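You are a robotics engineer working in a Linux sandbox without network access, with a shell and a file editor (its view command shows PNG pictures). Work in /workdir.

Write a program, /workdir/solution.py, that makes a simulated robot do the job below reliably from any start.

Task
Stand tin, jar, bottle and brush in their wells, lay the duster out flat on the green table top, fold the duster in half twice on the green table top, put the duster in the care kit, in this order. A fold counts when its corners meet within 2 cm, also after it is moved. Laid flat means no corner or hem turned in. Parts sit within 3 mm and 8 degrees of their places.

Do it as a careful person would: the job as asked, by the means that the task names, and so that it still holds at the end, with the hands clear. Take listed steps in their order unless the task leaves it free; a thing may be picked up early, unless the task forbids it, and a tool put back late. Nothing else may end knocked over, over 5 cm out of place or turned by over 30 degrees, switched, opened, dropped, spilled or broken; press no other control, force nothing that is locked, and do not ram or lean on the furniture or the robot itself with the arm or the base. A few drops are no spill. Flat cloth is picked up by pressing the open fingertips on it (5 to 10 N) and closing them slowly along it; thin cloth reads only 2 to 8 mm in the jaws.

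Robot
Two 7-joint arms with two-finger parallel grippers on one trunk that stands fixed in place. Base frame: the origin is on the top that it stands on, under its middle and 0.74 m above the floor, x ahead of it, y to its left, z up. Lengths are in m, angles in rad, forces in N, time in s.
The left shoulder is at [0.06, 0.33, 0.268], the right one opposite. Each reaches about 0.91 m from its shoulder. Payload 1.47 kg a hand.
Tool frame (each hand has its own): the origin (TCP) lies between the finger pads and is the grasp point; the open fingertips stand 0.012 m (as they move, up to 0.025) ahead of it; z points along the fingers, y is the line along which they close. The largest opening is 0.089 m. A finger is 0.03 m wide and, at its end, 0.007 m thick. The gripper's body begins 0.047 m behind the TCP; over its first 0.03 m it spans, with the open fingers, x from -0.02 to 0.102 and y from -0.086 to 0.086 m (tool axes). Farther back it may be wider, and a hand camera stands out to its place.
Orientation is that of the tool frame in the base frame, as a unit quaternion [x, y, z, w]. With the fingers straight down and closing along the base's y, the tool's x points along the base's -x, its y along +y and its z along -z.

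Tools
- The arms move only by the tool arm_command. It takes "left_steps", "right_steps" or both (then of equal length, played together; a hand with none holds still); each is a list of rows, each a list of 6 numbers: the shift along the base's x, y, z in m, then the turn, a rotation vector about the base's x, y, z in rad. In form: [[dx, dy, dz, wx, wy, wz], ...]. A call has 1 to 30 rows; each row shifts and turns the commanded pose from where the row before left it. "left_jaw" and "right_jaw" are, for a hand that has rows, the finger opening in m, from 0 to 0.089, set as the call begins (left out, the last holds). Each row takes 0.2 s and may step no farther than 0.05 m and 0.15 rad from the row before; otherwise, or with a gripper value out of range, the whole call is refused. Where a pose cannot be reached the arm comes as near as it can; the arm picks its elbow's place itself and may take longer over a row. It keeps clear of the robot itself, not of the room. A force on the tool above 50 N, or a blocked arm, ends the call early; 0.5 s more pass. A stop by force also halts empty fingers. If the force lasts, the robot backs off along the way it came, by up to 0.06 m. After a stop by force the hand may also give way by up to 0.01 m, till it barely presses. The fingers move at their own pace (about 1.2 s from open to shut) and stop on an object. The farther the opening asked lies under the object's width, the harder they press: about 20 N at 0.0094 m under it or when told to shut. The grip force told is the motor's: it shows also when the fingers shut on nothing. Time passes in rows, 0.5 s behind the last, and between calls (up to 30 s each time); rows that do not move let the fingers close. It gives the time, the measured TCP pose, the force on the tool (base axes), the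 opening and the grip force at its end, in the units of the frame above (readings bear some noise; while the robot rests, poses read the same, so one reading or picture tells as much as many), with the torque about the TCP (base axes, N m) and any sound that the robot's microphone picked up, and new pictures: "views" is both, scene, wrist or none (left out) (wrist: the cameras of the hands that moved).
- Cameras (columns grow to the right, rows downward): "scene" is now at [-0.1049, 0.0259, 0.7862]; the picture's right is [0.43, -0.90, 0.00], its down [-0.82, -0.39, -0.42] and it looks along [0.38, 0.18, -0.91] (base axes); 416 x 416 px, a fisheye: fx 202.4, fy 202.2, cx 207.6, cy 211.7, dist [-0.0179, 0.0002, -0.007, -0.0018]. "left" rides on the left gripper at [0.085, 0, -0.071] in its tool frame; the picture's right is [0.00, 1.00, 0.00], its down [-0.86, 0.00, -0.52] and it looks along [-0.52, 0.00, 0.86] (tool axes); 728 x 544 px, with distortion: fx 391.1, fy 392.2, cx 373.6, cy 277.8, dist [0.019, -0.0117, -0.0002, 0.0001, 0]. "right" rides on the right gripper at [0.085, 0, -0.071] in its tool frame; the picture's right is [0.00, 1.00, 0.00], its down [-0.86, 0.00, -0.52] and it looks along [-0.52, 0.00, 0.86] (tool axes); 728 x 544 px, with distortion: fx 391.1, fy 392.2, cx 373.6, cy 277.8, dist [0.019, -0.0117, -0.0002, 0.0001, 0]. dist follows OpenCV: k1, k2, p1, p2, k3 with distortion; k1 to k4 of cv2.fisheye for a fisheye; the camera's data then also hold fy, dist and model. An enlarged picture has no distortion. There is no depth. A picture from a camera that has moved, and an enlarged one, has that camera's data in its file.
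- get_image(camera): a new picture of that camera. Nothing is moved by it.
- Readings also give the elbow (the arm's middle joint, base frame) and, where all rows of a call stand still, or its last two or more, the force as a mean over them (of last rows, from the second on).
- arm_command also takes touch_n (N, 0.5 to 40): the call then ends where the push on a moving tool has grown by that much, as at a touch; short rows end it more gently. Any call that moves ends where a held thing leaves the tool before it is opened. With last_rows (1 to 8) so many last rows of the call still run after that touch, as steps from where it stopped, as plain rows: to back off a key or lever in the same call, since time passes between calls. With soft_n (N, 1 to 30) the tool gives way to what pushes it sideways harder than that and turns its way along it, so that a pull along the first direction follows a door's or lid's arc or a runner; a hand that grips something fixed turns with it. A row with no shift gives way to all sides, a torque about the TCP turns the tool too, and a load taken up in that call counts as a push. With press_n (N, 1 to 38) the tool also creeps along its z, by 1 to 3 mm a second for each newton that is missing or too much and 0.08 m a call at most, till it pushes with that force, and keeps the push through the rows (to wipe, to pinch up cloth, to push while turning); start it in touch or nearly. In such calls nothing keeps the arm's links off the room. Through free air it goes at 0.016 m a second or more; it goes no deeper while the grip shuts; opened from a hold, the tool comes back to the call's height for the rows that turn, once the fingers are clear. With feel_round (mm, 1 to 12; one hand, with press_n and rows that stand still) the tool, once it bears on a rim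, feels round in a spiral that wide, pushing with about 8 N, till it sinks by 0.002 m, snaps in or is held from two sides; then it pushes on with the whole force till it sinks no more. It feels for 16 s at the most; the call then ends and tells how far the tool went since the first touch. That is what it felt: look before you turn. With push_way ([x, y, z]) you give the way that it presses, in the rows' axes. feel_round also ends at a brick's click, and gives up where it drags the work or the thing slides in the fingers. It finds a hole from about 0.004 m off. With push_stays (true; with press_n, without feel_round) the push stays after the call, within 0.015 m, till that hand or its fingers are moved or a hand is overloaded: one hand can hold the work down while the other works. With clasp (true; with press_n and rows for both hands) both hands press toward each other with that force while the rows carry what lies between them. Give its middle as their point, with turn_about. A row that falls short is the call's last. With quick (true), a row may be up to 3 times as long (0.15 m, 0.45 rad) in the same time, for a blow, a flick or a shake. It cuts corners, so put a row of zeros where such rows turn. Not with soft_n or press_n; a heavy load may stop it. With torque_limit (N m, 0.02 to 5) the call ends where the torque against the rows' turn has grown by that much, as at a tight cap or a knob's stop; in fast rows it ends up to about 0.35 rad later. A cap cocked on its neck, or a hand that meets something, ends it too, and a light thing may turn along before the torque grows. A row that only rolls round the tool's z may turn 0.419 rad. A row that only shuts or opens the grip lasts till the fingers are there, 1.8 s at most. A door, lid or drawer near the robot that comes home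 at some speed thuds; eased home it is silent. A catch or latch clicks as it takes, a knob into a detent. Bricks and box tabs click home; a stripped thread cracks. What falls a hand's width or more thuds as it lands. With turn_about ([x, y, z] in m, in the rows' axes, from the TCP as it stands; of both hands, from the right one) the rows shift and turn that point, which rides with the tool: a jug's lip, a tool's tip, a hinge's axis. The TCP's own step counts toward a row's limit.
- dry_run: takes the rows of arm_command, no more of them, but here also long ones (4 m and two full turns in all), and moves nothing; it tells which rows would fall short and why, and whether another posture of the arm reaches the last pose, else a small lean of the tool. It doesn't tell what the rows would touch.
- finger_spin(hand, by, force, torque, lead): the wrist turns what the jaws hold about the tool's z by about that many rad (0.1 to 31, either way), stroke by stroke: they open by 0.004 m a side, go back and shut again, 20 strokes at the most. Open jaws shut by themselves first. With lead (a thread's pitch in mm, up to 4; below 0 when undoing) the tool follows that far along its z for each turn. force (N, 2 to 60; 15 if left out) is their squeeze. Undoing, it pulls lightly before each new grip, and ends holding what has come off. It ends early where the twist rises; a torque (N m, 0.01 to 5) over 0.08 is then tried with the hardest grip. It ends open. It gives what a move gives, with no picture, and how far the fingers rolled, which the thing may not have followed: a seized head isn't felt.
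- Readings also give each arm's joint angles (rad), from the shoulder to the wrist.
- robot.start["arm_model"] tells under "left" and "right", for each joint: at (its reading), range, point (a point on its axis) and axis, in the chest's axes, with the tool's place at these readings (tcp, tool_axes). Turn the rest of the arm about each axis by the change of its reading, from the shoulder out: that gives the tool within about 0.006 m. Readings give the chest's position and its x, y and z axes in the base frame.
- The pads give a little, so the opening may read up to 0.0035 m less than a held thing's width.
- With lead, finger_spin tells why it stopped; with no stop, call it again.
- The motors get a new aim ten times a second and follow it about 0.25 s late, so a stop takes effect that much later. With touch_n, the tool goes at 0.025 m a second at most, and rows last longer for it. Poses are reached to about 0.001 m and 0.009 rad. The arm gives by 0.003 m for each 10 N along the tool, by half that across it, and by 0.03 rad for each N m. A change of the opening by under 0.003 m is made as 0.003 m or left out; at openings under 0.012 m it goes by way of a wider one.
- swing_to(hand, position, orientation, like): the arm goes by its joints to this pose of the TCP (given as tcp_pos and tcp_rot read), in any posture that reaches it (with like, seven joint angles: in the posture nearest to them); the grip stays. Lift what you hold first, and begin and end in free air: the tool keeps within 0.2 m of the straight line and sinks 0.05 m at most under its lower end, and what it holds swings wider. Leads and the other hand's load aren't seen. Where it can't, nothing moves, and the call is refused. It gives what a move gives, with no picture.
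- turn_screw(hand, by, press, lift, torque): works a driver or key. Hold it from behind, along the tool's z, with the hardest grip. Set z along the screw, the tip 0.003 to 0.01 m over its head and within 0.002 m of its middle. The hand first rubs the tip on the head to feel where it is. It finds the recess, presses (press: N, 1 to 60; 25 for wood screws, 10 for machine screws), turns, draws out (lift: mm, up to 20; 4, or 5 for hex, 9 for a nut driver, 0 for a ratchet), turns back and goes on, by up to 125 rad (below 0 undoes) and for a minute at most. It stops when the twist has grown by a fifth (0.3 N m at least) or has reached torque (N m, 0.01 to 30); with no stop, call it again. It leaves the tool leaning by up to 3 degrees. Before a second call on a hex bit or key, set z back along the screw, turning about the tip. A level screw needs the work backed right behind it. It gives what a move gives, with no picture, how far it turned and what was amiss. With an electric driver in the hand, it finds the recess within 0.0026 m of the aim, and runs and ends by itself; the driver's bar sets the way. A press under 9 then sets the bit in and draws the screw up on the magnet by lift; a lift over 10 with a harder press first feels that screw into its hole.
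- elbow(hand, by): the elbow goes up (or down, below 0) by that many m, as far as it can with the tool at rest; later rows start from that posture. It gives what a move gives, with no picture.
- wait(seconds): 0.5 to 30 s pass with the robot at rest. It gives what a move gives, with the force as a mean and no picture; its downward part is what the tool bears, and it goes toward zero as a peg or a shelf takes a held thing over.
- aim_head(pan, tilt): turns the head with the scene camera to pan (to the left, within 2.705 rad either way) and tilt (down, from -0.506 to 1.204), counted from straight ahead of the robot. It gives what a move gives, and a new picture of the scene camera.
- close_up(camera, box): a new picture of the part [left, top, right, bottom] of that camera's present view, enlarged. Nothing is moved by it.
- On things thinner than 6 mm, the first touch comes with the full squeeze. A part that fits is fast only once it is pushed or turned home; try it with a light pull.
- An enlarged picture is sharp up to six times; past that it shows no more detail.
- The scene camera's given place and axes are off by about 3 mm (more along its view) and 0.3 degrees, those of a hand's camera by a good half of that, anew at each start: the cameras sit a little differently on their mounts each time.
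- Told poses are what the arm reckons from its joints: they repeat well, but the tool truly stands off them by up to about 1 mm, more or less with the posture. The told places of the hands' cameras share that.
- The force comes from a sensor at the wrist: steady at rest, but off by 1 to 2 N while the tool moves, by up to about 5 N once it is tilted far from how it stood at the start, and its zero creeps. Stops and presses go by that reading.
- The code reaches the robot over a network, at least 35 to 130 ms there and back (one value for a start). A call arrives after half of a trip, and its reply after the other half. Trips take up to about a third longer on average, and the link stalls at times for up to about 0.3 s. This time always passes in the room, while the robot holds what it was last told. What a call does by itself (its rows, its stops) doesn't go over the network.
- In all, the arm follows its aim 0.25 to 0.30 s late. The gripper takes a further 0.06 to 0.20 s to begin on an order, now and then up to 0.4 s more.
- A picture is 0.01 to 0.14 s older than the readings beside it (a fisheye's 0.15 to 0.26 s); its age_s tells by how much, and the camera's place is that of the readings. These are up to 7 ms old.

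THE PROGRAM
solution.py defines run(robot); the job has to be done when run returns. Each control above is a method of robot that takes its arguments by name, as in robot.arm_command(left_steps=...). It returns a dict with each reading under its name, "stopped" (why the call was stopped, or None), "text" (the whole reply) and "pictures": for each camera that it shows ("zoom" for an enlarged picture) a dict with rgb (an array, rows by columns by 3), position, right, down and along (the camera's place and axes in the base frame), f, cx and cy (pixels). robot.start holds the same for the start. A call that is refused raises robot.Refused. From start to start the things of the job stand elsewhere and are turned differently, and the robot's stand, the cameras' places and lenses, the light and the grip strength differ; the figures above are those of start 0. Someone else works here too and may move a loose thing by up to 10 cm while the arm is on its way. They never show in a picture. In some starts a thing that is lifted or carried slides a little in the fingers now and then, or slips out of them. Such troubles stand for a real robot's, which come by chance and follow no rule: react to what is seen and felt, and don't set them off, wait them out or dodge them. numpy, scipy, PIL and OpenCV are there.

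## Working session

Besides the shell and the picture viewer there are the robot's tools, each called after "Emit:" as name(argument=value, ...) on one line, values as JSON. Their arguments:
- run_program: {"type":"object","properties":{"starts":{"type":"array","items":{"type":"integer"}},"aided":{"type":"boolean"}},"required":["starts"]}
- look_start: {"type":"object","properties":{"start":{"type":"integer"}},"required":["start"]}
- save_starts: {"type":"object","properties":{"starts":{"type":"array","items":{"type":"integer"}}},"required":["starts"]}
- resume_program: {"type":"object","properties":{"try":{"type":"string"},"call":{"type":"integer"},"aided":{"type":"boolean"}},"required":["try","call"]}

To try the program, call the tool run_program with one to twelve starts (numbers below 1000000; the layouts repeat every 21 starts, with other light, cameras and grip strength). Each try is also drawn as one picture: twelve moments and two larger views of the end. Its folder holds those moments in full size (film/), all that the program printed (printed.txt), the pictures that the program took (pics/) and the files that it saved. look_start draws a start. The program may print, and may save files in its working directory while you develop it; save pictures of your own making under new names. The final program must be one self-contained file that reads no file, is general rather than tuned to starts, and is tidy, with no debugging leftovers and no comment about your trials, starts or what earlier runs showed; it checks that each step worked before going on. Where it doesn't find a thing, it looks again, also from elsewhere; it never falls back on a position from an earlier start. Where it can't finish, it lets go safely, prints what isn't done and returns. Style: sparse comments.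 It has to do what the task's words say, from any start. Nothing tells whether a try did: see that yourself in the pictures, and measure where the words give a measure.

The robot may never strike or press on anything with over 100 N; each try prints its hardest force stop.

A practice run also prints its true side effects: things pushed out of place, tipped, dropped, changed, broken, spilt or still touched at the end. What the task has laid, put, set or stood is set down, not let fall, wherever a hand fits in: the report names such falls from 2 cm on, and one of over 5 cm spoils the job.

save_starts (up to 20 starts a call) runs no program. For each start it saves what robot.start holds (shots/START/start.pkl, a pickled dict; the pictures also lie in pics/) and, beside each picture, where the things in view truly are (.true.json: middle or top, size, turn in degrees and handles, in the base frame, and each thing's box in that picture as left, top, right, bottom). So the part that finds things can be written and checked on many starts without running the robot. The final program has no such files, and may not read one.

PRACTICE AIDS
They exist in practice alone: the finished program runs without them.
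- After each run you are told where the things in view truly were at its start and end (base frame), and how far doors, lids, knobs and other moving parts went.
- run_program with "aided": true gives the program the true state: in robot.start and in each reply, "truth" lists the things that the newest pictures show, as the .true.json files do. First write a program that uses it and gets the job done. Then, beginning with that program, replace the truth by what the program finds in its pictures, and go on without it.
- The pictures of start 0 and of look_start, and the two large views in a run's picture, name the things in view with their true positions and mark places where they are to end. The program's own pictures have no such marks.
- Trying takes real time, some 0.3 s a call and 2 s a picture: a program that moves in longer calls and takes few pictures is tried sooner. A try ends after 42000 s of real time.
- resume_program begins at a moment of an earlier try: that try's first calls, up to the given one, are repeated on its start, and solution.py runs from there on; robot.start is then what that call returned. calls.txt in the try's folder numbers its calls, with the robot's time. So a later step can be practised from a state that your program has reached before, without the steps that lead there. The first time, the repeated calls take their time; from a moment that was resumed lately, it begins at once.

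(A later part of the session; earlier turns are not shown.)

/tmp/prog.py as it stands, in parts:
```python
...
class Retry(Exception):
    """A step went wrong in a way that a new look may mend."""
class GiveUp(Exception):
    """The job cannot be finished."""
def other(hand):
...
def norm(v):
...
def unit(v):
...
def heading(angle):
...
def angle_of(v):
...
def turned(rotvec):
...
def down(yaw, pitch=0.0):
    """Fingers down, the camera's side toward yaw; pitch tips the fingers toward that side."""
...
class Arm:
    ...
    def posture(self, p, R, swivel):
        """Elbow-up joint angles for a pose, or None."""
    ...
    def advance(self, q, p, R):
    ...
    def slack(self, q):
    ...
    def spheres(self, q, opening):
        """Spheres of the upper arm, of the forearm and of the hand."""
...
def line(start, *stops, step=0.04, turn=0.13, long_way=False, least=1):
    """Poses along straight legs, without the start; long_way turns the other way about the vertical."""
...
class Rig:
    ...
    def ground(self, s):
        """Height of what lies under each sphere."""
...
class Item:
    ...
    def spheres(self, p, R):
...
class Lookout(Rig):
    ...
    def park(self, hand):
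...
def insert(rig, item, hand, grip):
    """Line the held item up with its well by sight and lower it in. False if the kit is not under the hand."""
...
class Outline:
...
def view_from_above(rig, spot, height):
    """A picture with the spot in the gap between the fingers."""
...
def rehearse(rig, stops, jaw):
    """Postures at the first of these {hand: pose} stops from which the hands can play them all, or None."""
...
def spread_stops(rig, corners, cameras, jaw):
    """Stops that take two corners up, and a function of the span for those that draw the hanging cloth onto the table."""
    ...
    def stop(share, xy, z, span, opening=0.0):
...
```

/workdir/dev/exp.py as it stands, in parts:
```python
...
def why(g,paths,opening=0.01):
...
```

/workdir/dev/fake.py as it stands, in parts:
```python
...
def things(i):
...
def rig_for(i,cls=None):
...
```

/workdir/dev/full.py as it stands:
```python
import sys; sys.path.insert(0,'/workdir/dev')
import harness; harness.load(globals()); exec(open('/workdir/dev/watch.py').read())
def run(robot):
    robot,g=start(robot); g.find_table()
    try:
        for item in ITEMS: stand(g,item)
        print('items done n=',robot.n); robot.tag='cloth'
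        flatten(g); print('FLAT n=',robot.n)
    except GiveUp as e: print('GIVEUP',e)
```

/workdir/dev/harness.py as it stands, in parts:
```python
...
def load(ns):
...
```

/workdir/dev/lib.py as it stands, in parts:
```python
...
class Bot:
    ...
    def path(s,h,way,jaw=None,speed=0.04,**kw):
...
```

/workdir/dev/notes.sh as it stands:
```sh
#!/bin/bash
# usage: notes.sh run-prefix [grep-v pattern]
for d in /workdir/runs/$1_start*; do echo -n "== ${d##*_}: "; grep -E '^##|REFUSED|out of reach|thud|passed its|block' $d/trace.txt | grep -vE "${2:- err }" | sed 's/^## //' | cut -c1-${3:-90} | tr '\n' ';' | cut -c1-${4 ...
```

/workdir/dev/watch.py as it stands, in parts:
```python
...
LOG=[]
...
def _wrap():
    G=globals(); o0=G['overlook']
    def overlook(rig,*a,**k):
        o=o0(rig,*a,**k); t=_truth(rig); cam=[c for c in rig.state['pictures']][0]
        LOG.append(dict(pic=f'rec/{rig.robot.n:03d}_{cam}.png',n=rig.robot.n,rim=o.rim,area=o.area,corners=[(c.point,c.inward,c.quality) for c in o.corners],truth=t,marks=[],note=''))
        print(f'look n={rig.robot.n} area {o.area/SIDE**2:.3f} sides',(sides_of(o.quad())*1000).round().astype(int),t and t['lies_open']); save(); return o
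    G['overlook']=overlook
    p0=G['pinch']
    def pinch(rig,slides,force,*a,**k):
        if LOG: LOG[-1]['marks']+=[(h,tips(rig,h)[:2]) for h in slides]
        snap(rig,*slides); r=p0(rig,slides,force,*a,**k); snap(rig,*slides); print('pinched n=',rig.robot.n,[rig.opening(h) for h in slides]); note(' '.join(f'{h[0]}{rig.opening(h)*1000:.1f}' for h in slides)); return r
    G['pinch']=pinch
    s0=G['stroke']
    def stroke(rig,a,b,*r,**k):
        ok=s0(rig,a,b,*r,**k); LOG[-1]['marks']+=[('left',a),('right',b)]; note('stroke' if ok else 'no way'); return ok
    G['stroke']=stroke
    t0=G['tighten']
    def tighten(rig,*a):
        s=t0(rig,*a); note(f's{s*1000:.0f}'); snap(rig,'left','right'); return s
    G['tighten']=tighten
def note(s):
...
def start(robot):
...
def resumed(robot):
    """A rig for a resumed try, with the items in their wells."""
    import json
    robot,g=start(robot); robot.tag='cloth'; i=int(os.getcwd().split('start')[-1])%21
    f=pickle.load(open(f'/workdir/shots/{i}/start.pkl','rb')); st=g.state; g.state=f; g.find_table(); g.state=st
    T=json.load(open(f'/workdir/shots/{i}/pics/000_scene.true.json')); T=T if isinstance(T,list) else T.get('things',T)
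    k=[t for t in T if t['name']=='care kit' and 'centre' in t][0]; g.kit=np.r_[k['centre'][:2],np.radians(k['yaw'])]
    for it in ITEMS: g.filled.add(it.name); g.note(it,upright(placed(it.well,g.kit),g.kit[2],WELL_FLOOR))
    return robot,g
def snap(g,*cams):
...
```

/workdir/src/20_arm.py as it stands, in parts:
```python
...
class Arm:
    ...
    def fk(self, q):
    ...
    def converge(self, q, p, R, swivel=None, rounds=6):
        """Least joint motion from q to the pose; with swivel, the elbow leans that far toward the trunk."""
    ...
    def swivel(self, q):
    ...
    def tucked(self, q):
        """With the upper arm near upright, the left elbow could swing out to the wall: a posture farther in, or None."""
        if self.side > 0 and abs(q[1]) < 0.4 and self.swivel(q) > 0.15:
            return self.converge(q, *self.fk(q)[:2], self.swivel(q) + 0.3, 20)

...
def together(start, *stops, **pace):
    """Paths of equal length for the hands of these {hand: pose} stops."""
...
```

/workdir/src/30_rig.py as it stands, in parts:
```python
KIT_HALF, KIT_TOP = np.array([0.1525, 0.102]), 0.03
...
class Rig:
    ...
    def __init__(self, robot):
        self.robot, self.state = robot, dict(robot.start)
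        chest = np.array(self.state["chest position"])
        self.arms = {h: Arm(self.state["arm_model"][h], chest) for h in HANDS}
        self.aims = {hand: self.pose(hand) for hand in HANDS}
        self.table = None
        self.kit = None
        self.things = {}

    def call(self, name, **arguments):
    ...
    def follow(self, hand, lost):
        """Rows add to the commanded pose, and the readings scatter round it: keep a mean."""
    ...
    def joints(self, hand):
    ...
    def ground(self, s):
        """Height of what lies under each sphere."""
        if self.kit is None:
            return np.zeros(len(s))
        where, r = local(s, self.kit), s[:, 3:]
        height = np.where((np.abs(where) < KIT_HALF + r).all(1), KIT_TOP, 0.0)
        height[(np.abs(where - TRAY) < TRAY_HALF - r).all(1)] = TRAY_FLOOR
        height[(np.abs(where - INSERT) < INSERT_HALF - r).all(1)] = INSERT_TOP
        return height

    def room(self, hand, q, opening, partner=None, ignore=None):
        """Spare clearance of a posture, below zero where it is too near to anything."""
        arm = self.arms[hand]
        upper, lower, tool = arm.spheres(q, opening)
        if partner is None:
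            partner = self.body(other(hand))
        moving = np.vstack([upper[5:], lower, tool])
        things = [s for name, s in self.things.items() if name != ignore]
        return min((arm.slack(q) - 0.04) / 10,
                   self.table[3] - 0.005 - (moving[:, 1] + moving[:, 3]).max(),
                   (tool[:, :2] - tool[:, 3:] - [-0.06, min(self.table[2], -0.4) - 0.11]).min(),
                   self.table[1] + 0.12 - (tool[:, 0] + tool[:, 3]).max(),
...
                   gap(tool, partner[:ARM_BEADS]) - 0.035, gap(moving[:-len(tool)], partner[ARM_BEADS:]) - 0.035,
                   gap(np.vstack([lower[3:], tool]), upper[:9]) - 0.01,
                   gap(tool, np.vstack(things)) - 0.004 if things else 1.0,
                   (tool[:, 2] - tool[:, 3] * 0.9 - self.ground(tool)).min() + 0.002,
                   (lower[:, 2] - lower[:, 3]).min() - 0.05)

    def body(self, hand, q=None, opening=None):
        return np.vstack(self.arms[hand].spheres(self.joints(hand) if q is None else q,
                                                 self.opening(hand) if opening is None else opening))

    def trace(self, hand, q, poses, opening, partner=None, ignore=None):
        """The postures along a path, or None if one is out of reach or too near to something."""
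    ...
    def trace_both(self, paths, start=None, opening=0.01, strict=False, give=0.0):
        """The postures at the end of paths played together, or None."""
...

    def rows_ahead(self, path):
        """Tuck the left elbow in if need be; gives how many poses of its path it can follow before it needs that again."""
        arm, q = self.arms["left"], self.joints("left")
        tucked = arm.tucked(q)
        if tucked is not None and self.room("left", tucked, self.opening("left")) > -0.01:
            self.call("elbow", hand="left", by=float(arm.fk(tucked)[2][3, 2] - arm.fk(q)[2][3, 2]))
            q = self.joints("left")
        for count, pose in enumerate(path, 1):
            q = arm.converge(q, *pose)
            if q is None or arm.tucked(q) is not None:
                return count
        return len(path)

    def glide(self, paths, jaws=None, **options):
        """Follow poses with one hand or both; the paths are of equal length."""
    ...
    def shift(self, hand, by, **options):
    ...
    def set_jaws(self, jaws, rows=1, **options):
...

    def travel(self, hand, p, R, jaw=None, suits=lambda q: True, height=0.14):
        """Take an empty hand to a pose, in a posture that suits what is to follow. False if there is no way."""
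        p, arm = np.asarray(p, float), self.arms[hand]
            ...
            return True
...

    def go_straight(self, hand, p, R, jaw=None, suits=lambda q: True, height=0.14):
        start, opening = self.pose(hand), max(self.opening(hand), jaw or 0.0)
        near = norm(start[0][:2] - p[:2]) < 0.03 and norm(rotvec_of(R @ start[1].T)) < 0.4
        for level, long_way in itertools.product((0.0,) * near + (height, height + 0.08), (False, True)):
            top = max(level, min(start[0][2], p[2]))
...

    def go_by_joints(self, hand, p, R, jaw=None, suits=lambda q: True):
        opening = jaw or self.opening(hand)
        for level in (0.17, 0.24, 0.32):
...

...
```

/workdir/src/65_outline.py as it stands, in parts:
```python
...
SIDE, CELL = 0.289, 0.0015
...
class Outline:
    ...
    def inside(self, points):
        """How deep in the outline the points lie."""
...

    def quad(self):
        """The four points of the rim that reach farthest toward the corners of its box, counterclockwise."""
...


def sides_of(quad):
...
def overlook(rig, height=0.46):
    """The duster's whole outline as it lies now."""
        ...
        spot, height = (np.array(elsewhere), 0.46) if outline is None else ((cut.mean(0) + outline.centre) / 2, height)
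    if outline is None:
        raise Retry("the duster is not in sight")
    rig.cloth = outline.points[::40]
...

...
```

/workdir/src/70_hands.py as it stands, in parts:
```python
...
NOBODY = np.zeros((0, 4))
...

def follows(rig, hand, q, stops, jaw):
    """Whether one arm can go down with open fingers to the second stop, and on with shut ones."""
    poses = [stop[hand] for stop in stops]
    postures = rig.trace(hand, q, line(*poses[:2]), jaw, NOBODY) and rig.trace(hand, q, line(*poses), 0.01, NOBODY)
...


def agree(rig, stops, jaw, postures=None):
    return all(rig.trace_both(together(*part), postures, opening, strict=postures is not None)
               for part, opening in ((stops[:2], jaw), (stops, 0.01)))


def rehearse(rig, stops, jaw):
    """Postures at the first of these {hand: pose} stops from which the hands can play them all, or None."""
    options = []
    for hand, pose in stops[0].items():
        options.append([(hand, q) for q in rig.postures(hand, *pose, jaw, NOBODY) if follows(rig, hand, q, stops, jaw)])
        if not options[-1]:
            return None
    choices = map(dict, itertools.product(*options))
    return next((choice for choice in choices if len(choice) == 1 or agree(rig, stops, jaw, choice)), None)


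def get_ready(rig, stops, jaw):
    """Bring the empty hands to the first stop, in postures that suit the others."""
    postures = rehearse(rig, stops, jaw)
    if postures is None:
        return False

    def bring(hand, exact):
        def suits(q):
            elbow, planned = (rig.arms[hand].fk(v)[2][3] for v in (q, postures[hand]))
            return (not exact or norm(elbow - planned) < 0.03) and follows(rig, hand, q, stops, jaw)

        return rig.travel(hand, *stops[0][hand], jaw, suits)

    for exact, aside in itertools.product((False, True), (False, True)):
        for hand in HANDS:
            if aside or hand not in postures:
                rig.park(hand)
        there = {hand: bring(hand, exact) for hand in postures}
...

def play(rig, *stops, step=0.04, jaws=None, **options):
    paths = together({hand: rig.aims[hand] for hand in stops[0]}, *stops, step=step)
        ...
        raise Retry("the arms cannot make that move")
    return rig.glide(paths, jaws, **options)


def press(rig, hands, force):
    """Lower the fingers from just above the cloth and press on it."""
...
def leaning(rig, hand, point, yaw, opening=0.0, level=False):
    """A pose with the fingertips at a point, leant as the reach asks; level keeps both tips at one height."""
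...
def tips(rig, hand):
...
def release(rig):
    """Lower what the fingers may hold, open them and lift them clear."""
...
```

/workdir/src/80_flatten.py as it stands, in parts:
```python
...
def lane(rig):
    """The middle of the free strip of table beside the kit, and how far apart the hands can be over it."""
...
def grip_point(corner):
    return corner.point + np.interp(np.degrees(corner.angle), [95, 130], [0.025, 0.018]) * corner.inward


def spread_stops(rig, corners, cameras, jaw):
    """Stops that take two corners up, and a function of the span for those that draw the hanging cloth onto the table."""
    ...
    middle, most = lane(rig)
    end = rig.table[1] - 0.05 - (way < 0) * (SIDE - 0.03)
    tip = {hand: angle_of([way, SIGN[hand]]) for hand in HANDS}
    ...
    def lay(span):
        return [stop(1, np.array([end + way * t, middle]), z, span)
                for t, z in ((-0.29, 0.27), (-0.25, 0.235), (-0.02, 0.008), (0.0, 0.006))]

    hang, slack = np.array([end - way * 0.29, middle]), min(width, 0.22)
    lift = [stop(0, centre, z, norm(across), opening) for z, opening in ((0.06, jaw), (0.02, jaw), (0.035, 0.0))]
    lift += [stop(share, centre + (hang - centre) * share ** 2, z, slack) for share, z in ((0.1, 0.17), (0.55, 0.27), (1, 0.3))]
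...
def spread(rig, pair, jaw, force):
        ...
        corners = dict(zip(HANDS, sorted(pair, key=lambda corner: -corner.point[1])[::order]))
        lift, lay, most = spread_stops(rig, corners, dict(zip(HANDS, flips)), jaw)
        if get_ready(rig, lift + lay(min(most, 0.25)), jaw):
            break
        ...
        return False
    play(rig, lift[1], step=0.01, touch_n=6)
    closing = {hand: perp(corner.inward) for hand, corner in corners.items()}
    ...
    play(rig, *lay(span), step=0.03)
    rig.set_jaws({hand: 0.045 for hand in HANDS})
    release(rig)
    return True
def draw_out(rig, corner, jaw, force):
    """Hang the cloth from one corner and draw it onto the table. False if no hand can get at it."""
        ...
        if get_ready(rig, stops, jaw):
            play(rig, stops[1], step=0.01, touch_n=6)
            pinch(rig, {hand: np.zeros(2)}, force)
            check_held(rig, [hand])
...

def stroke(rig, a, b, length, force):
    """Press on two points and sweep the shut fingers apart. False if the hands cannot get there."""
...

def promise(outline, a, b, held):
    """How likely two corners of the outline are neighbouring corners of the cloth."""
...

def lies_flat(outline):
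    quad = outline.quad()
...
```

View /workdir/viz/m.png

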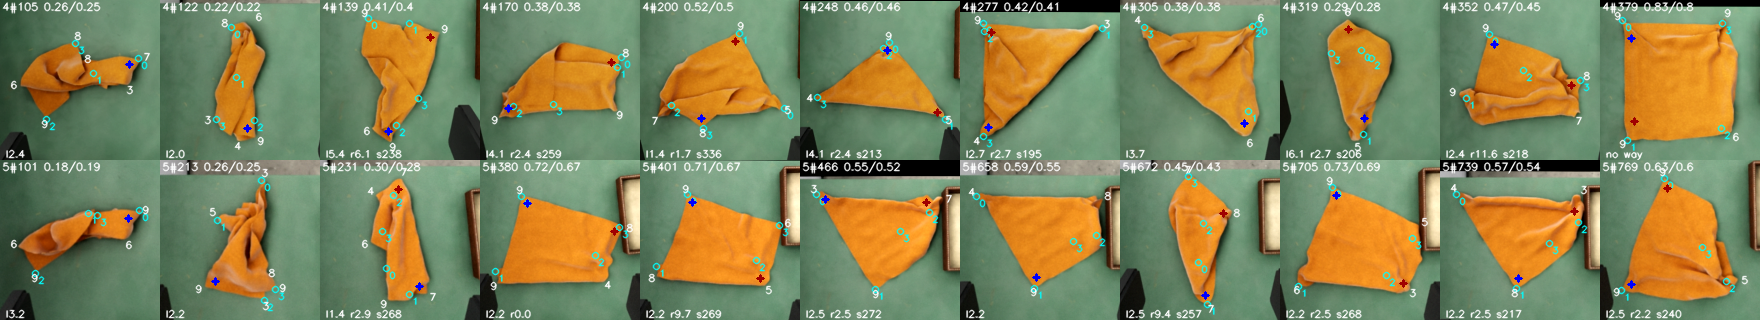

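```bash
cd /workdir && nproc && cat > dev/feas.py <<'E'
import sys,time,glob,collections; sys.path.insert(0,'/workdir/dev')
from fake import *
exec(open('/workdir/dev/exp.py').read())
def terms(g,h,q,opening,partner=NOBODY):
    arm=g.arms[h]; upper,lower,tool=arm.spheres(q,opening); moving=np.vstack([upper[5:],lower,tool]); j=np.minimum(q-arm.limits[:,0],arm.limits[:,1]-q).argmin()
    T={f'lim{j}':(arm.slack(q)-0.04)/10,'wall':g.table[3]-0.005-(moving[:,1]+moving[:,3]).max(),'trunk':gap(moving,TRUNK)-0.015,
       'self':gap(np.vstack([lower[3:],tool]),upper[:9])-0.01,'things':gap(tool,np.vstack(list(g.things.values())))-0.004,'ground':(tool[:,2]-tool[:,3]*0.9-g.ground(tool)).min()+0.002,
       'q2':abs(q[1])-0.25 if h=='left' else 1}
    return [n for n,v in T.items() if v<0]
def reason(g,S,jaw):
    out=[]
    for h in S[0]:
        best=(-1,'start')
        for sw in (0.8,1.0,0.55,0.3,0) if h=='left' else (0,-0.35,0.35,-0.7,0.7):
            q=g.arms[h].posture(*S[0][h],sw); msg=None; n=0
            if q is None: continue
            for k in range(len(S)-1):
                for pose in line(S[k][h],S[k+1][h]):
                    if msg: break
                    q=g.arms[h].advance(q,*pose); n+=1
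                    bad=['ik'] if q is None else terms(g,h,q,jaw if k<2 else 0.01)
                    if bad: msg=f'{bad[0]}@{k}'
            if not msg: best=(999,None); break
            elif n>best[0]: best=(n,msg)
        if best[1]: out.append(h[0]+best[1])
    return '+'.join(out) or 'partner'
class K:
    def __init__(s,p,inw,q): s.point,s.inward,s.quality,s.angle=p,inw,q,np.pi/2
def cases(pattern):
    for d in sorted(glob.glob(pattern)):
        i=int(d.split('start')[-1]); seen=set()
        for e in pickle.load(open(d+'/log.pkl','rb')):
            if not 0.38<e['area']/SIDE**2<0.9: continue
            T=np.array(e['truth']['own_corners'])[:,:2]; ks=[K(*c) for c in e['corners']]
            near=[min(ks,key=lambda k:norm(k.point-t)) for t in T]; ok=[norm(k.point-t)<0.02 for k,t in zip(near,T)]
            for a in range(4):
                b=(a+1)%4; key=tuple((np.r_[T[a],T[b]]*30).round())
                if ok[a] and ok[b] and norm(T[a]-T[b])>0.2 and key not in seen: seen.add(key); yield i,e['n'],(near[a],near[b])
E
cat > /tmp/t4.py <<'E'
exec(open('/workdir/dev/feas.py').read())
from multiprocessing import Pool
def job(c):
    i,n,pair=c; g=rig_for(i%21); why=[]
    for order, flips in itertools.product((1, -1), ((0, 0), (np.pi, np.pi), (0, np.pi), (np.pi, 0))):
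        corners = dict(zip(HANDS, sorted(pair, key=lambda corner: -corner.point[1])[::order]))
        lift,lay,most=spread_stops(g,corners,dict(zip(HANDS,flips)),0.04); S=lift+lay(0.25)
        if rehearse(g,S,0.04): return None
        if flips[0]==flips[1]: why.append(reason(g,S,0.04))
    return f"{i} {[(k.point*100).round().astype(int).tolist() for k in sorted(pair,key=lambda c:-c.point[1])]} "+' '.join(why)
C=list(cases('/workdir/runs/04[678]_start*'))
with Pool(4) as P: R=P.map(job,C)
print(len(C),'cases',sum(r is not None for r in R),'infeasible'); print('\n'.join([r for r in R if r][::2]))
E
OMP_NUM_THREADS=1 python3 /tmp/t4.py
```

```text
2
93 cases 9 infeasible
0 [[52, 29], [25, 24]] ltrunk@7 ltrunk@7 partner partner
4 [[31, 32], [47, 11]] lself@0 lself@0 ltrunk@7 llim6@2
5 [[50, 25], [42, -1]] rground@0 llim6@0+rground@0 lground@0 lground@0
5 [[34, 30], [56, 30]] partner partner ltrunk@7 lq2@2
5 [[59, 47], [62, 20]] lwall@0+rik@0 llim6@7+rik@0 rstart llim6@3+rstart
```

```bash
cd /workdir && python3 - <<'E'
p='src/20_arm.py'; s=open(p).read()
s=s.replace("self.swivel(q) + 0.3, 20)","self.swivel(q) + 0.2, 20)"); open(p,'w').write(s)
p='src/30_rig.py'; s=open(p).read()
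s=s.replace("height = np.where((np.abs(where) < KIT_HALF + r).all(1), KIT_TOP, 0.0)","height = np.where((np.abs(where) < KIT_HALF + r + self.berth).all(1), KIT_TOP, 0.0)")
s=s.replace("        self.kit = None\n        self.things","        self.kit, self.berth = None, 0.0\n        self.things")
s=s.replace('''            self.call("elbow", hand="left", by=float(arm.fk(tucked)[2][3, 2] - arm.fk(q)[2][3, 2]))
''','''            self.set_elbow("left", tucked)
''')
s=s.replace('''    def rows_ahead(''','''    def set_elbow(self, hand, q):
        now, wanted = (self.arms[hand].fk(v)[2][3, 2] for v in (self.joints(hand), q))
        self.call("elbow", hand=hand, by=float(wanted - now))

    def rows_ahead(''')
i=s.index('    def travel('); j=s.index('    def go_straight')
s=s[:i]+'''    def travel(self, hand, p, R, jaw=None, suits=lambda q: True):
        """Take an empty hand to a pose, in a posture that suits what is to follow. False if there is no way."""
        def go(*goal):
            return self.go_straight(hand, *goal) or self.go_by_joints(hand, *goal)

        arm, goal = self.arms[hand], (np.asarray(p, float), R, jaw, suits)
        if go(*goal) or self.get_clear(hand) and go(*goal):
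            return True
        if not any(suits(q) for q in self.postures(hand, *goal[:2], jaw or self.opening(hand))):
            return False
        return any(go(at(arm.shoulder[:2] + 0.36 * heading(bearing), 0.25), down(bearing)) and go(*goal)
                   for bearing in (arm.bearing(p), -0.2 * arm.side))

    def get_clear(self, hand):
        """Ease a cramped arm away from what it is near, by small moves. False if none was needed or found."""
        def room(q):
            return -1.0 if q is None else self.room(hand, q, self.opening(hand))

        arm, moved = self.arms[hand], False
        for _ in range(6):
            (p, R), q = self.aims[hand], self.joints(hand)
            steps = [0.02 * unit(np.array(way)) for way in itertools.product((-1, 0, 1), (-1, 0, 1), (0, 1)) if any(way)]
            step = max(steps, key=lambda s: room(arm.converge(q, p + s, R)) + 0.05 * s[2])
            raised = arm.converge(q, p, R, arm.swivel(q) - np.clip(arm.swivel(q), -0.2, 0.2), 20)
            gains = [room(v) - room(q) for v in (arm.converge(q, p + step, R), raised)]
            if room(q) > 0.02 or max(gains) < 0.001:
                break
            moved = True
            if gains[0] > gains[1]:
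                self.shift(hand, step)
            else:
                self.set_elbow(hand, raised)
        return moved

'''+s[j:]
s=s.replace("suits=lambda q: True, height=0.14):\n        start, opening","suits=lambda q: True):\n        start, opening").replace("(0.0,) * near + (height, height + 0.08)","(0.0,) * near + (0.14, 0.22)")
open(p,'w').write(s)

p='src/70_hands.py'; s=open(p).read()
i=s.index('def follows'); j=s.index('def play')
s=s[:i]+'''def follows(rig, hand, q, stops, jaw):
    """Whether one arm can go down with open fingers to the third stop, and on with shut ones."""
    poses = [stop[hand] for stop in stops]
    postures = rig.trace(hand, q, line(*poses[:3]), jaw, NOBODY) and rig.trace(hand, q, line(*poses), 0.01, NOBODY)
    return bool(postures) and (hand == "right" or min(abs(q[1]) for q in postures) > 0.25)


def agree(rig, stops, jaw, postures):
    return len(postures) == 1 or all(rig.trace_both(together(*part), postures, opening, strict=True)
                                     for part, opening in ((stops[:3], jaw), (stops, 0.01)))


def rehearse(rig, stops, jaw):
    """Postures at the first of these {hand: pose} stops from which the hands can play them all, or None."""
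    options = []
    for hand, pose in stops[0].items():
        options.append([(hand, q) for q in rig.postures(hand, *pose, jaw, NOBODY) if follows(rig, hand, q, stops, jaw)])
        if not options[-1]:
            return None
    return next((choice for choice in map(dict, itertools.product(*options)) if agree(rig, stops, jaw, choice)), None)


def staged(stops):
    """The stops, after one where the hands wait higher up and well apart."""
    aside = {"left": 0.0, "right": -0.12 * (len(stops[0]) - 1)}
    return [{hand: (at(p + [0, aside[hand], 0], 0.17), R) for hand, (p, R) in stops[0].items()}] + stops


def get_ready(rig, stops, jaw):
    """Bring the empty hands to the first stop, in postures that suit the others."""
    stops = staged(stops)
    postures = rehearse(rig, stops, jaw)
    if postures is None:
        return False
    for hand in HANDS[::-1]:
        if hand not in postures or hand == "right" and len(postures) == 2:
            rig.park(hand)
    for hand in postures:
        def suits(q):
            return follows(rig, hand, q, stops, jaw) and agree(rig, stops, jaw, postures | {hand: q})

        if not rig.travel(hand, *stops[0][hand], jaw, suits):
            return False
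        postures[hand] = rig.joints(hand)
    play(rig, stops[1], jaws={hand: jaw for hand in postures})
    return True


'''+s[j:]
s=s.replace('''    return rig.glide(paths, jaws, **options)
''','''    reply = rig.glide(paths, jaws, **options)
    if not reply["stopped"] and any(norm(rig.pose(hand)[0] - path[-1][0])  > 0.02 for hand, path in paths.items()):
        raise Retry("an arm fell short")
    return reply
'''.replace(")  >",") >"))
open(p,'w').write(s)
E
cat >> dev/fake.py <<'E'
class Kin(Fake):
    """Plays the moves on the kinematic model."""
    def __init__(s,i):
        super().__init__(i); c=np.array(s.start['chest position']); s.A={h:Arm(s.start['arm_model'][h],c) for h in HANDS}
        s.q={h:np.array(s.start[h+'_joint angles']) for h in HANDS}; s.o={h:0.089 for h in HANDS}; s.log=[]; s.start.update(s.out())
    def out(s):
        r=dict(text='',stopped=None,clock=1.0)
        for h in HANDS:
            p,R=s.A[h].fk(s.q[h])[:2]; r.update({h+'_tcp_pos':p,h+'_tcp_rot':Rotation.from_matrix(R).as_quat(),h+'_joint angles':s.q[h],h+'_opening':s.o[h]})
        return r
    def arm_command(s,**k):
        for h in HANDS:
            p,R=s.A[h].fk(s.q[h])[:2]; s.o[h]=k.get(h+'_jaw',s.o[h])
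            for r in k.get(h+'_steps',[]):
                p=p+r[:3]; R=turned(r[3:])@R; q=s.A[h].converge(s.q[h],p,R); s.q[h]=s.q[h] if q is None else q
        s.log.append('m'); return s.out()
    def swing_to(s,hand,like,**k): s.q[hand]=np.array(like); s.log.append('S'); return s.out()
    def elbow(s,hand,by):
        a=s.A[hand]; q=s.q[hand]; p,R,P,_=a.fk(q); w=a.swivel(q)
        c=[a.converge(q,p,R,w+d,20) for d in np.linspace(-0.4,0.4,17) if (w+d)*w>=0]
        s.q[hand]=min((v for v in c if v is not None),key=lambda v:abs(a.fk(v)[2][3,2]-P[3,2]-by)); s.log.append('e'); return s.out()
def kin_for(i):
    g0=rig_for(i); g=Lookout(Kin(i)); g.table,g.kit,g.things=g0.table,g0.kit,g0.things; g.berth=0.008; g.look=lambda cam:None; return g
E
cat > /tmp/t5.py <<'E'
exec(open('/workdir/dev/feas.py').read())
from multiprocessing import Pool
def job(c):
    i,n,pair=c; g=kin_for(i%21); view_from_above(g,np.array([0.41,0.15]),0.46); g.robot.log.clear(); t=time.time()
    for order, flips in itertools.product((1, -1), ((0, 0), (np.pi, np.pi), (0, np.pi), (np.pi, 0))):
        corners = dict(zip(HANDS, sorted(pair, key=lambda corner: -corner.point[1])[::order]))
        lift,lay,most=spread_stops(g,corners,dict(zip(HANDS,flips)),0.04); S=lift+lay(0.25)
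        if get_ready(g,S,0.04):
            a=''.join(g.robot.log); g.set_jaws({h:0.003 for h in HANDS})
            try: play(g,*S[1:])
            except Retry: return 'PLAY '+a
            g.robot.log.clear(); g.set_jaws({h:0.045 for h in HANDS}); release(g); view_from_above(g,np.array([0.41,0.15]),0.46)
            return a+'/'+''.join(g.robot.log[3:])+('' if g.pose('left')[0][2]>0.3 and abs(g.pose('left')[0][1]-0.15)<0.05 else ' STUCK')
    return 'NO'+''.join(g.robot.log)
C=list(cases('/workdir/runs/04[678]_start*'))
with Pool(2) as P: R=P.map(job,C)
print(collections.Counter(R).most_common())
g=kin_for(4); g.robot.q={'left':np.array([2.557, 0.592, -1.576, 2.475, 0.827, 0.862, 1.986]),'right':np.array([0.307, -1.119, -0.337, 2.608, -0.353, 1.274, 0.143])}; g.robot.o['left']=0.0; g.state.update(g.robot.out()); g.aims={h:g.pose(h) for h in HANDS}
print(terms(g,'left',g.joints('left'),0.0),g.room('left',g.joints('left'),0)); view_from_above(g,np.array([0.41,0.15]),0.46); print(g.robot.log,g.pose('left')[0])
E
time OMP_NUM_THREADS=1 python3 /tmp/t5.py
```

```text
[('NO', 13), ('mmm/mm', 13), ('Smmm/mmem', 10), ('Smmm/mm', 9), ('mememmm/mmem', 7), ('mmm/mmem', 6), ('SmSmm/mm', 6), ('mSmm/mmem', 2), ('memememSmm/mm', 2), ('mmmem/mm', 2), ('mmm/mmSm', 2), ('memememmm/mmem', 2), ('mememmm/mm', 2), ('mSmm/mm', 2), ('mememSmem/mmem', 1), ('SmmmmSmmm/mmSm', 1), ('mSmm/mSmm', 1), ('mememSmm/mmem', 1), ('SmSmm/mSmm', 1), ('mSmSmm/mmem', 1), ('mSmSmm/mm', 1), ('SmSmm/mmmmmmmSmm', 1), ('SmSmm/mmmmmmSmm', 1), ('SmSmm/emmmmmmmmmmmmmSm', 1), ('SemSmm/mmmSm', 1), ('mememSmm/mmm', 1), ('memememmm/mm', 1), ('memmem/mmem', 1), ('mememmem/mmem', 1)]
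[] 0.009772845727635149
['m', 'm'] [ 0.3065 -0.0183  0.0818]
real	1m20.020s
user	2m27.787s
sys	0m0.622s
```

```bash
cd /workdir && cat > /tmp/t6.py <<'E'
exec(open('/workdir/dev/feas.py').read())
g=kin_for(4); q=np.array([2.557, 0.592, -1.576, 2.475, 0.827, 0.862, 1.986]); a=g.arms['left']; p,R=a.fk(q)[:2]
print(a.swivel(q),a.fk(q)[2][3],angle_of(R[:,0]))
for pose in line((p,R),(at(p,0.22),R)):
    q=a.advance(q,*pose); print(pose[0][2].round(2),terms(g,'left',q,0.089),round(a.swivel(q),2),q.round(2))
for sw in (0.8,0.55,0.3,0): 
    q=a.posture(at([0.41,0.15],0.46)-down(0,0.42)@LENS,down(0,0.42),sw); print(sw,q.round(2),terms(g,'left',q,0.089))
E
python3 /tmp/t6.py
```

```text
0.6034724156375368 [-0.0472  0.1962  0.5114] 1.6206934753926991
0.12 [] 0.62 [ 2.67  0.61 -1.74  2.45  0.76  0.96  2.02]
0.15 [] 0.66 [ 2.75  0.63 -1.86  2.41  0.71  1.06  2.04]
0.19 ['wall'] 0.69 [ 2.79  0.66 -1.97  2.36  0.67  1.16  2.05]
0.22 ['wall'] 0.72 [ 2.82  0.68 -2.05  2.3   0.63  1.26  2.07]
0.8 [-0.18 -0.91  0.57  2.39  0.35  1.17  0.22] []
0.55 [ 0.06 -0.81  0.43  2.4   0.15  1.12  0.39] []
0.3 [ 0.34 -0.74  0.25  2.4  -0.06  1.11  0.57] ['wall']
0 [ 0.7  -0.71 -0.    2.39 -0.29  1.15  0.78] ['wall']
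```

```bash
cd /workdir && python3 - <<'E'
p='src/30_rig.py'; s=open(p).read()
i=s.index('        return min((arm.slack(q)'); j=s.index('    def body(')
s=s[:i]+'''        wide = min(self.table[3] - 0.005 - (moving[:, 1] + moving[:, 3]).max(),
                   gap(moving, TRUNK) - 0.015, gap(moving, partner) - 0.01,
                   gap(tool, partner[:ARM_BEADS]) - 0.035, gap(moving[:-len(tool)], partner[ARM_BEADS:]) - 0.035,
                   gap(np.vstack([lower[3:], tool]), upper[:9]) - 0.01)
        return min(wide + self.leeway, (arm.slack(q) - 0.04) / 10,
                   (tool[:, :2] - tool[:, 3:] - [-0.06, min(self.table[2], -0.4) - 0.11]).min(),
                   self.table[1] + 0.12 - (tool[:, 0] + tool[:, 3]).max(),
                   gap(tool, np.vstack(things)) - 0.004 if things else 1.0,
                   (tool[:, 2] - tool[:, 3] * 0.9 - self.ground(tool)).min() + 0.002,
                   (lower[:, 2] - lower[:, 3]).min() - 0.05)

'''+s[j:]
s=s.replace("self.kit, self.berth = None, 0.0","self.kit, self.berth, self.leeway = None, 0.0, 0.0")
i=s.index('    def travel('); j=s.index('    def get_clear')
s=s[:i]+'''    def travel(self, hand, p, R, jaw=None, suits=lambda q: True):
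        """Take an empty hand to a pose, in a posture that suits what is to follow. False if there is no way."""
        def go(*goal):
            return self.go_straight(hand, *goal) or self.go_by_joints(hand, *goal)

        def squeeze(*goal):
            self.leeway = 0.01
            try:
                return go(*goal)
            finally:
                self.leeway = 0.0

        arm, goal = self.arms[hand], (np.asarray(p, float), R, jaw, suits)
        if go(*goal):
            return True
        if not any(suits(q) for q in self.postures(hand, *goal[:2], jaw or self.opening(hand))):
            return False
        hubs = [(at(arm.shoulder[:2] + 0.36 * heading(way), 0.25), down(way)) for way in (arm.bearing(p), -0.2 * arm.side)]
        return (self.get_clear(hand) and go(*goal) or any(go(*hub) and go(*goal) for hub in hubs)
                or squeeze(*goal) or any(squeeze(*hub) and squeeze(*goal) for hub in hubs))

'''+s[j:]
open(p,'w').write(s)

p='src/65_outline.py'; s=open(p).read()
s=s.replace('''    if outline is None:
        raise Retry("the duster is not in sight")''','''    if outline is None or len(cut) > 150:
        raise Retry("the duster is not in sight")''')
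s=s.replace('''    def quad(self):''','''    def chord(self, a, b):
        """The ends of the outline's chord on the line through two points."""
        points = a + np.arange(-0.2, 0.5, 0.001)[:, None] * unit(b - a)
        return points[self.inside(points) > CELL / 2][[0, -1]]

    def quad(self):''')
open(p,'w').write(s)

p='src/70_hands.py'; s=open(p).read()
i=s.index('def press('); j=s.index('def pinch')
s=s[:i]+'''def press(rig, hands, force, **options):
    """Lower the fingers from just above the cloth till they press on it."""
    for _ in range(6):
        before = [rig.pose(hand)[0][2] for hand in hands]
        rig.call("arm_command", **{hand + "_steps": [STILL] * 3 for hand in hands}, press_n=force, push_way=[0, 0, -1], **options)
        if all(z - rig.pose(hand)[0][2] < 0.002 for hand, z in zip(hands, before)):
            return


def descend(rig, stop):
    if play(rig, stop, step=0.01, touch_n=6)["stopped"] and max(tips(rig, hand)[2] for hand in stop) > 0.024:
        raise Retry("something is under the fingers")


'''+s[j:]
open(p,'w').write(s)

p='src/80_flatten.py'; s=open(p).read()
s=s.replace("[95, 130], [0.025, 0.018]","[95, 130], [0.036, 0.024]")
s=s.replace("play(rig, lift[1], step=0.01, touch_n=6)","descend(rig, lift[1])").replace("play(rig, stops[1], step=0.01, touch_n=6)\n            pinch","descend(rig, stops[1])\n            pinch")
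s=s.replace("(0.02, jaw)","(0.012, jaw)")
s=s.replace("def spread_stops(rig, corners, cameras, jaw):","def spread_stops(rig, corners, cameras, jaw, run):")
s=s.replace("end = rig.table[1] - 0.05 - (way < 0) * (SIDE - 0.03)","end = rig.table[1] - 0.055 - (way < 0) * run")
s=s.replace("((-0.29, 0.27), (-0.25, 0.235), (-0.02, 0.008), (0.0, 0.006))","((-run, 0.255), (-0.245, 0.24), (-0.015, 0.01), (0.0, 0.008))").replace("end - way * 0.29","end - way * run")
s=s.replace("    for order, flips in itertools.product((1, -1), ((0, 0), (np.pi, np.pi), (0, np.pi), (np.pi, 0))):","    for run, order, flips in itertools.product((0.31, 0.275), (1, -1), ((0, 0), (np.pi, np.pi), (0, np.pi), (np.pi, 0))):")
s=s.replace("dict(zip(HANDS, flips)), jaw)","dict(zip(HANDS, flips)), jaw, run)").replace("min(most, 0.25)","min(most, 0.24)")
s=s.replace("    rig.set_jaws({hand: 0.045 for hand in HANDS})\n    release","    release")
i=s.index('def stroke'); j=s.index('def promise')
s=s[:i]+'''def stroke(rig, anchor, hem):
    """Hold the cloth down at one end of a line, and sweep out to the other end. False if the hands cannot get there."""
    way = unit(hem - anchor)
    hold, start, end = anchor + 0.018 * way, hem - 0.045 * way, anchor + (SIDE - 0.006) * way
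    for holder, flips in itertools.product(HANDS[::int(np.sign(-way[1] + 0.3 * way[0]))], itertools.product((1, -1), repeat=2)):
        sweeper = other(holder)
        yaws = dict(zip(HANDS, angle_of(way) + np.array(flips) * np.pi / 2))
        still, moving = (leaning(rig, hand, at(point, 0.0), yaws[hand], level=True) for hand, point in ((holder, hold), (sweeper, start)))
        stops = [{holder: (still[0] + z * UP, still[1]), sweeper: (moving[0] + at(point - start, z), moving[1])}
                 for point, z in ((start, 0.06), (start, 0.012), (end, 0.003), (end, 0.06))]
        if get_ready(rig, stops, 0.0):
            descend(rig, stops[1])
            press(rig, [sweeper], 3.5)
            press(rig, [holder], 9, push_stays=True)
            p, R = rig.aims[sweeper]
            play(rig, {sweeper: (p + at(end - start, 0.0), R)}, {sweeper: (p + at(end - start - 0.005 * way, 0.0), R)},
                 step=0.008, press_n=3.5, push_way=[0, 0, -1])
            play(rig, stops[3])
            return True
    return False


def smooth(rig, outline, done):
    """Pull out the wrinkles along the shortest thread that the hands can get at; False if there is none."""
    quad, threads = outline.quad(), []
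    for k, t in itertools.product(range(4), (0.06, 0.28, 0.5)):
        a, b, c, d = np.roll(quad, k, 0)
        for share in {t, 1 - t}:
            anchor, hem = outline.chord(a + (d - a) * share, b + (c - b) * share)
            lack = SIDE - norm(hem - anchor)
            repeats = sum(norm(hem - point) < 0.05 and unit(hem - anchor) @ way > 0.8 for point, way in done)
            if lack > 0.005:
                threads.append((lack * (1.5 - t) * 0.4 ** repeats * rig.chance.uniform(0.9, 1.0), anchor, hem))
    for _, anchor, hem in sorted(threads, key=lambda entry: -entry[0])[:8]:
        if stroke(rig, anchor, hem):
            done.append((hem, unit(hem - anchor)))
            return True
    return False


'''+s[j:]
i=s.index('def lies_flat')
s=s[:i]+'''def lies_open(outline):
    """Whether all four corners are out."""
    quad = outline.quad()
    return outline.area > 0.76 * SIDE ** 2 and sides_of(quad).min() > 0.22 and all(
        any(norm(corner.point - point) < 0.015 and corner.quality > 0.5 for corner in outline.corners) for point in quad)


def lies_flat(outline, patience):
    return lies_open(outline) and outline.area > (0.985 - 0.004 * patience) * SIDE ** 2 \\
        and sides_of(outline.quad()).min() > SIDE - 0.009 - 0.001 * patience


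def lay_anew(rig, outline, held, jaw, one_handed):
    """Hang the cloth from its best corners and lay it down; gives the points where it was let go."""
    pairs = [(promise(outline, *pair, held) * rig.chance.uniform(0.8, 1.0), pair)
             for pair in itertools.combinations(outline.corners, 2)]
    pairs = [pair for score, pair in sorted(pairs, key=lambda entry: -entry[0]) if score > 0]
    if not one_handed and any(spread(rig, pair, jaw, 5) for pair in pairs[:4]):
        return [tips(rig, hand)[:2] for hand in HANDS]
    corners = sorted(outline.corners, key=lambda corner: -corner.quality * norm(corner.point - outline.centre)
                     * rig.chance.uniform(0.8, 1.0))
    any(draw_out(rig, corner, jaw, 5) for corner in corners)
    return []


def flatten(rig):
    """Gives the outline of the duster, laid flat."""
    best, stalls, jaw, held, strokes = 0.0, 0, 0.034, [], []
    for _ in range(16):
        try:
            outline = overlook(rig)
            share = outline.area / SIDE ** 2
            if lies_flat(outline, min(len(strokes), 6)):
                return outline
            if lies_open(outline) and len(strokes) < 9 and smooth(rig, outline, strokes):
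                held = []
                continue
            best, stalls = (share, 0) if share > best + 0.05 else (best, stalls + 1)
            held = lay_anew(rig, outline, held, jaw, share < 0.27 or stalls > 2 and share < 0.6)
            best, jaw, strokes = best * bool(held), 0.034, []
        except Retry as trouble:
            print(trouble)
            release(rig)
            jaw = min(jaw + 0.012, 0.06)
    raise GiveUp("the duster is not laid flat")


'''
open(p,'w').write(s)
p='dev/watch.py'; s=open(p).read()
s=s.replace("ok=s0(rig,a,b,*r,**k); LOG[-1]['marks']+=[('left',a),('right',b)]; note('stroke' if ok else 'no way'); return ok","ok=s0(rig,a,b,*r,**k); LOG[-1]['marks']+=[('left',a),('right',b)]*ok; note('stroke' if ok else 'x'); return ok")
s=s.replace("    t0=G['tighten']","""    d0=G['spread']
    def spread(rig,*a):
        ok=d0(rig,*a)
        if not ok: note('x')
        return ok
    G['spread']=spread
    t0=G['tighten']""")
s=s.replace("; snap(rig,'left','right'); return s","; return s").replace("        snap(rig,*slides); r=p0","        r=p0")
open(p,'w').write(s)
E
sed -i "s/robot.tag='cloth'$/robot.tag='cloth'; g.berth=0.008/" dev/full.py; cp dev/full.py solution.py
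sed -i 's/dict(zip(HANDS,flips)),0.04)/dict(zip(HANDS,flips)),0.034,0.275)/; s/^C=list(cases(.*/C=list(cases("\/workdir\/runs\/04[678]_start*"))[::6]/' /tmp/t5.py; OMP_NUM_THREADS=1 python3 /tmp/t5.py
cat > /tmp/t7.py <<'E'
exec(open('/workdir/dev/feas.py').read())
for i in (2,19,5,1):
    g=kin_for(i); mid=lane(g)[0]; x0,x1=g.table[1]-0.32,g.table[1]-0.031; out=''
    def ok(a,b):
        r=[]
        globals()['get_ready']=lambda rig,stops,jaw: r.append(rehearse(rig,staged(stops),jaw) is not None) or False
        stroke(g,np.array(a),np.array(b)); return str(sum(r))
    for t in (0.06,0.28,0.5,0.72,0.94):
        y=mid+0.1445-t*SIDE; x=x0+t*SIDE
        out+=f" x:{ok([x0,y],[x1-0.02,y])}{ok([x1,y],[x0+0.02,y])} y:{ok([x,mid-0.1445],[x,mid+0.125])}{ok([x,mid+0.1445],[x,mid-0.125])}"
    print(i,out)
E
python3 /tmp/t7.py
```

```text
[('mmm/mm', 5), ('NO', 2), ('mememmm/mmem', 2), ('SmSmm/mm', 2), ('mSmm/mmem', 1), ('mememmm/mm', 1), ('SmSmm/mmem', 1), ('Smmm/mm', 1), ('memmem/mm', 1)]
[] 0.009772845727635149
['m', 'm', 'm', 'S', 'm', 'm'] [0.3613 0.15   0.3605]
2  x:00 y:00 x:00 y:00 x:00 y:00 x:00 y:00 x:00 y:00
19  x:00 y:00 x:00 y:00 x:00 y:00 x:00 y:00 x:00 y:00
5  x:00 y:00 x:00 y:00 x:00 y:00 x:00 y:00 x:00 y:00
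1  x:00 y:00 x:00 y:00 x:00 y:00 x:00 y:00 x:00 y:00
```

```bash
cd /workdir && sed -i "s/globals()\['get_ready'\]/stroke.__globals__['get_ready']/" /tmp/t7.py && python3 /tmp/t7.py
```

```text
2  x:00 y:44 x:44 y:44 x:48 y:44 x:88 y:44 x:88 y:44
19  x:00 y:44 x:44 y:44 x:80 y:44 x:84 y:44 x:88 y:44
5  x:84 y:44 x:00 y:44 x:44 y:44 x:88 y:48 x:88 y:44
1  x:44 y:42 x:80 y:44 x:84 y:44 x:88 y:44 x:88 y:44
```

Emit:
run_program(starts=[4,5,6,19], aided=true)

```text
start 4: the program ran to its end; ended at 933 s after 517 calls; force stops 0; side effects: none; picture: runs/049_start4/film.png
truly, at the start (base frame, m): care kit middle [0.46, -0.238, 0.015], turned 89.0 degrees; horsehair brush middle [0.238, -0.107, 0.018], turned 162.0 degrees; balm tin middle [0.263, -0.349, 0.014], turned -115.0 degrees; wax jar middle [0.166, -0.18, 0.021], turned 34.0 degrees; lotion bottle middle [0.327, 0.007, 0.042], turned 154.0 degrees; duster middle [0.32, 0.21, 0.016], its own corners [[0.358, 0.094, 0.001], [0.325, 0.194, 0.001], [0.223, 0.299, 0.001], [0.392, 0.233, 0.001]], 25% lying open; green table top top [0.25, 0.012, 0.0], turned 0.0 degrees; care kit top [0.461, -0.188, 0.005], turned 89.0 degrees
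truly, at the end (base frame, m): care kit middle [0.46, -0.238, 0.015], turned 89.0 degrees; horsehair brush middle [0.457, -0.337, 0.03], turned 179.0 degrees; balm tin middle [0.521, -0.327, 0.026], turned -112.0 degrees; wax jar middle [0.395, -0.314, 0.033], turned -23.0 degrees; duster middle [0.497, 0.132, 0.005], its own corners [[0.536, -0.057, 0.001], [0.384, 0.106, 0.001], [0.528, 0.321, 0.001], [0.368, 0.17, 0.006]], 48% lying open; green table top top [0.25, 0.012, 0.0], turned 0.0 degrees; care kit top [0.461, -0.188, 0.005], turned 89.0 degrees

start 5: the program ran to its end; ended at 865 s after 498 calls; force stops 0; side effects: none; picture: runs/049_start5/film.png
truly, at the start (base frame, m): care kit middle [0.451, -0.152, 0.015], turned 96.0 degrees; horsehair brush middle [0.203, -0.195, 0.018], turned -158.0 degrees; balm tin middle [0.214, 0.024, 0.014], turned 112.0 degrees; wax jar middle [0.287, -0.357, 0.021], turned 123.0 degrees; lotion bottle middle [0.178, -0.054, 0.042], turned 41.0 degrees; duster middle [0.343, 0.28, 0.02], its own corners [[0.384, 0.165, 0.001], [0.379, 0.273, 0.003], [0.252, 0.386, 0.001], [0.374, 0.253, 0.051]], 19% lying open; green table top top [0.25, 0.062, 0.0], turned 0.0 degrees; care kit top [0.446, -0.101, 0.005], turned 96.0 degrees
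truly, at the end (base frame, m): care kit middle [0.451, -0.152, 0.015], turned 96.0 degrees; horsehair brush middle [0.461, -0.249, 0.03], turned -174.0 degrees; balm tin middle [0.522, -0.231, 0.026], turned 52.0 degrees; wax jar middle [0.396, -0.234, 0.033], turned 136.0 degrees; lotion bottle middle [0.399, -0.28, 0.054], turned 70.0 degrees; duster middle [0.279, 0.159, 0.006], its own corners [[0.21, 0.336, 0.014], [0.452, 0.213, 0.009], [0.319, 0.082, 0.002], [0.23, 0.096, 0.001]], 64% lying open; green table top top [0.25, 0.062, 0.0], turned 0.0 degrees; care kit top [0.446, -0.101, 0.005], turned 96.0 degrees

start 6: the program ran to its end; ended at 166 s after 98 calls; force stops 0; side effects: none; picture: runs/049_start6/film.png
truly, at the start (base frame, m): care kit middle [0.456, -0.225, 0.015], turned 89.0 degrees; horsehair brush middle [0.184, -0.28, 0.018], turned 67.0 degrees; balm tin middle [0.246, -0.132, 0.014], turned -161.0 degrees; wax jar middle [0.295, -0.269, 0.021], turned 119.0 degrees; lotion bottle middle [0.254, -0.371, 0.042], turned 13.0 degrees; duster middle [0.367, 0.181, 0.023], its own corners [[0.392, 0.05, 0.013], [0.418, 0.18, 0.001], [0.263, 0.256, 0.001], [0.412, 0.156, 0.023]], 18% lying open; green table top top [0.25, 0.012, 0.0], turned 0.0 degrees; care kit top [0.457, -0.174, 0.005], turned 89.0 degrees
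truly, at the end (base frame, m): care kit middle [0.456, -0.225, 0.015], turned 89.0 degrees; horsehair brush middle [0.114, -0.225, 0.018], turned 67.0 degrees; balm tin middle [0.517, -0.313, 0.026], turned 152.0 degrees; wax jar middle [0.39, -0.3, 0.033], turned 104.0 degrees; lotion bottle middle [0.387, -0.346, 0.054], turned -66.0 degrees; duster middle [0.367, 0.181, 0.023], its own corners [[0.392, 0.05, 0.013], [0.418, 0.18, 0.001], [0.263, 0.256, 0.001], [0.412, 0.156, 0.023]], 18% lying open; green table top top [0.25, 0.012, 0.0], turned 0.0 degrees; care kit top [0.457, -0.174, 0.005], turned 89.0 degrees

start 19: the program ran to its end; ended at 943 s after 437 calls; force stops 0; side effects: none; picture: runs/049_start19/film.png
truly, at the start (base frame, m): care kit middle [0.36, -0.107, 0.015], turned 89.0 degrees; horsehair brush middle [0.258, -0.338, 0.018], turned -15.0 degrees; balm tin middle [0.168, -0.026, 0.014], turned -109.0 degrees; wax jar middle [0.357, -0.313, 0.021], turned 19.0 degrees; lotion bottle middle [0.049, -0.231, 0.042], turned 32.0 degrees; duster middle [0.296, 0.181, 0.02], its own corners [[0.314, 0.057, 0.003], [0.33, 0.171, 0.001], [0.196, 0.26, 0.001], [0.356, 0.162, 0.026]], 21% lying open; green table top top [0.2, 0.062, 0.0], turned 0.0 degrees; care kit top [0.361, -0.056, 0.005], turned 89.0 degrees
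truly, at the end (base frame, m): care kit middle [0.36, -0.107, 0.015], turned 89.0 degrees; horsehair brush middle [0.358, -0.205, 0.03], turned 179.0 degrees; balm tin middle [0.422, -0.194, 0.026], turned 144.0 degrees; wax jar middle [0.295, -0.182, 0.033], turned 32.0 degrees; lotion bottle middle [0.293, -0.228, 0.054], turned 8.0 degrees; duster middle [0.354, 0.209, 0.011], its own corners [[0.374, 0.172, 0.001], [0.525, 0.235, 0.013], [0.316, 0.191, 0.001], [0.202, 0.175, 0.001]], 45% lying open; green table top top [0.2, 0.062, 0.0], turned 0.0 degrees; care kit top [0.361, -0.056, 0.005], turned 89.0 degrees
```

```bash
cd /workdir && dev/notes.sh 049 " err |depth|mount|look n|took|pinched" 50 400; python3 dev/lshow.py 11 170 049::16
```

```text
== start19: the brush is not between the fingers;items done n= 136;GIVEUP the duster is not laid flat;

== start4: items done n= 100;the duster is not between the fingers;the duster is not between the fingers;the arms cannot make that move;GIVEUP the duster is not laid flat;

== start5: items done n= 98;the arms cannot make that move;the duster is not between the fingers;the duster is not between the fingers;the arms cannot make that move;the arms cannot make that move;the duster is not between the fingers;GIVEUP the duster is not laid flat;

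== start6: the brush is not between the fingers;no way to take the brush;no way to take the brush;no way to take the brush;no way to take the brush;no way to take the brush;no way to take the brush;no way to take the brush;GIVEUP the brush is not in its well;
```

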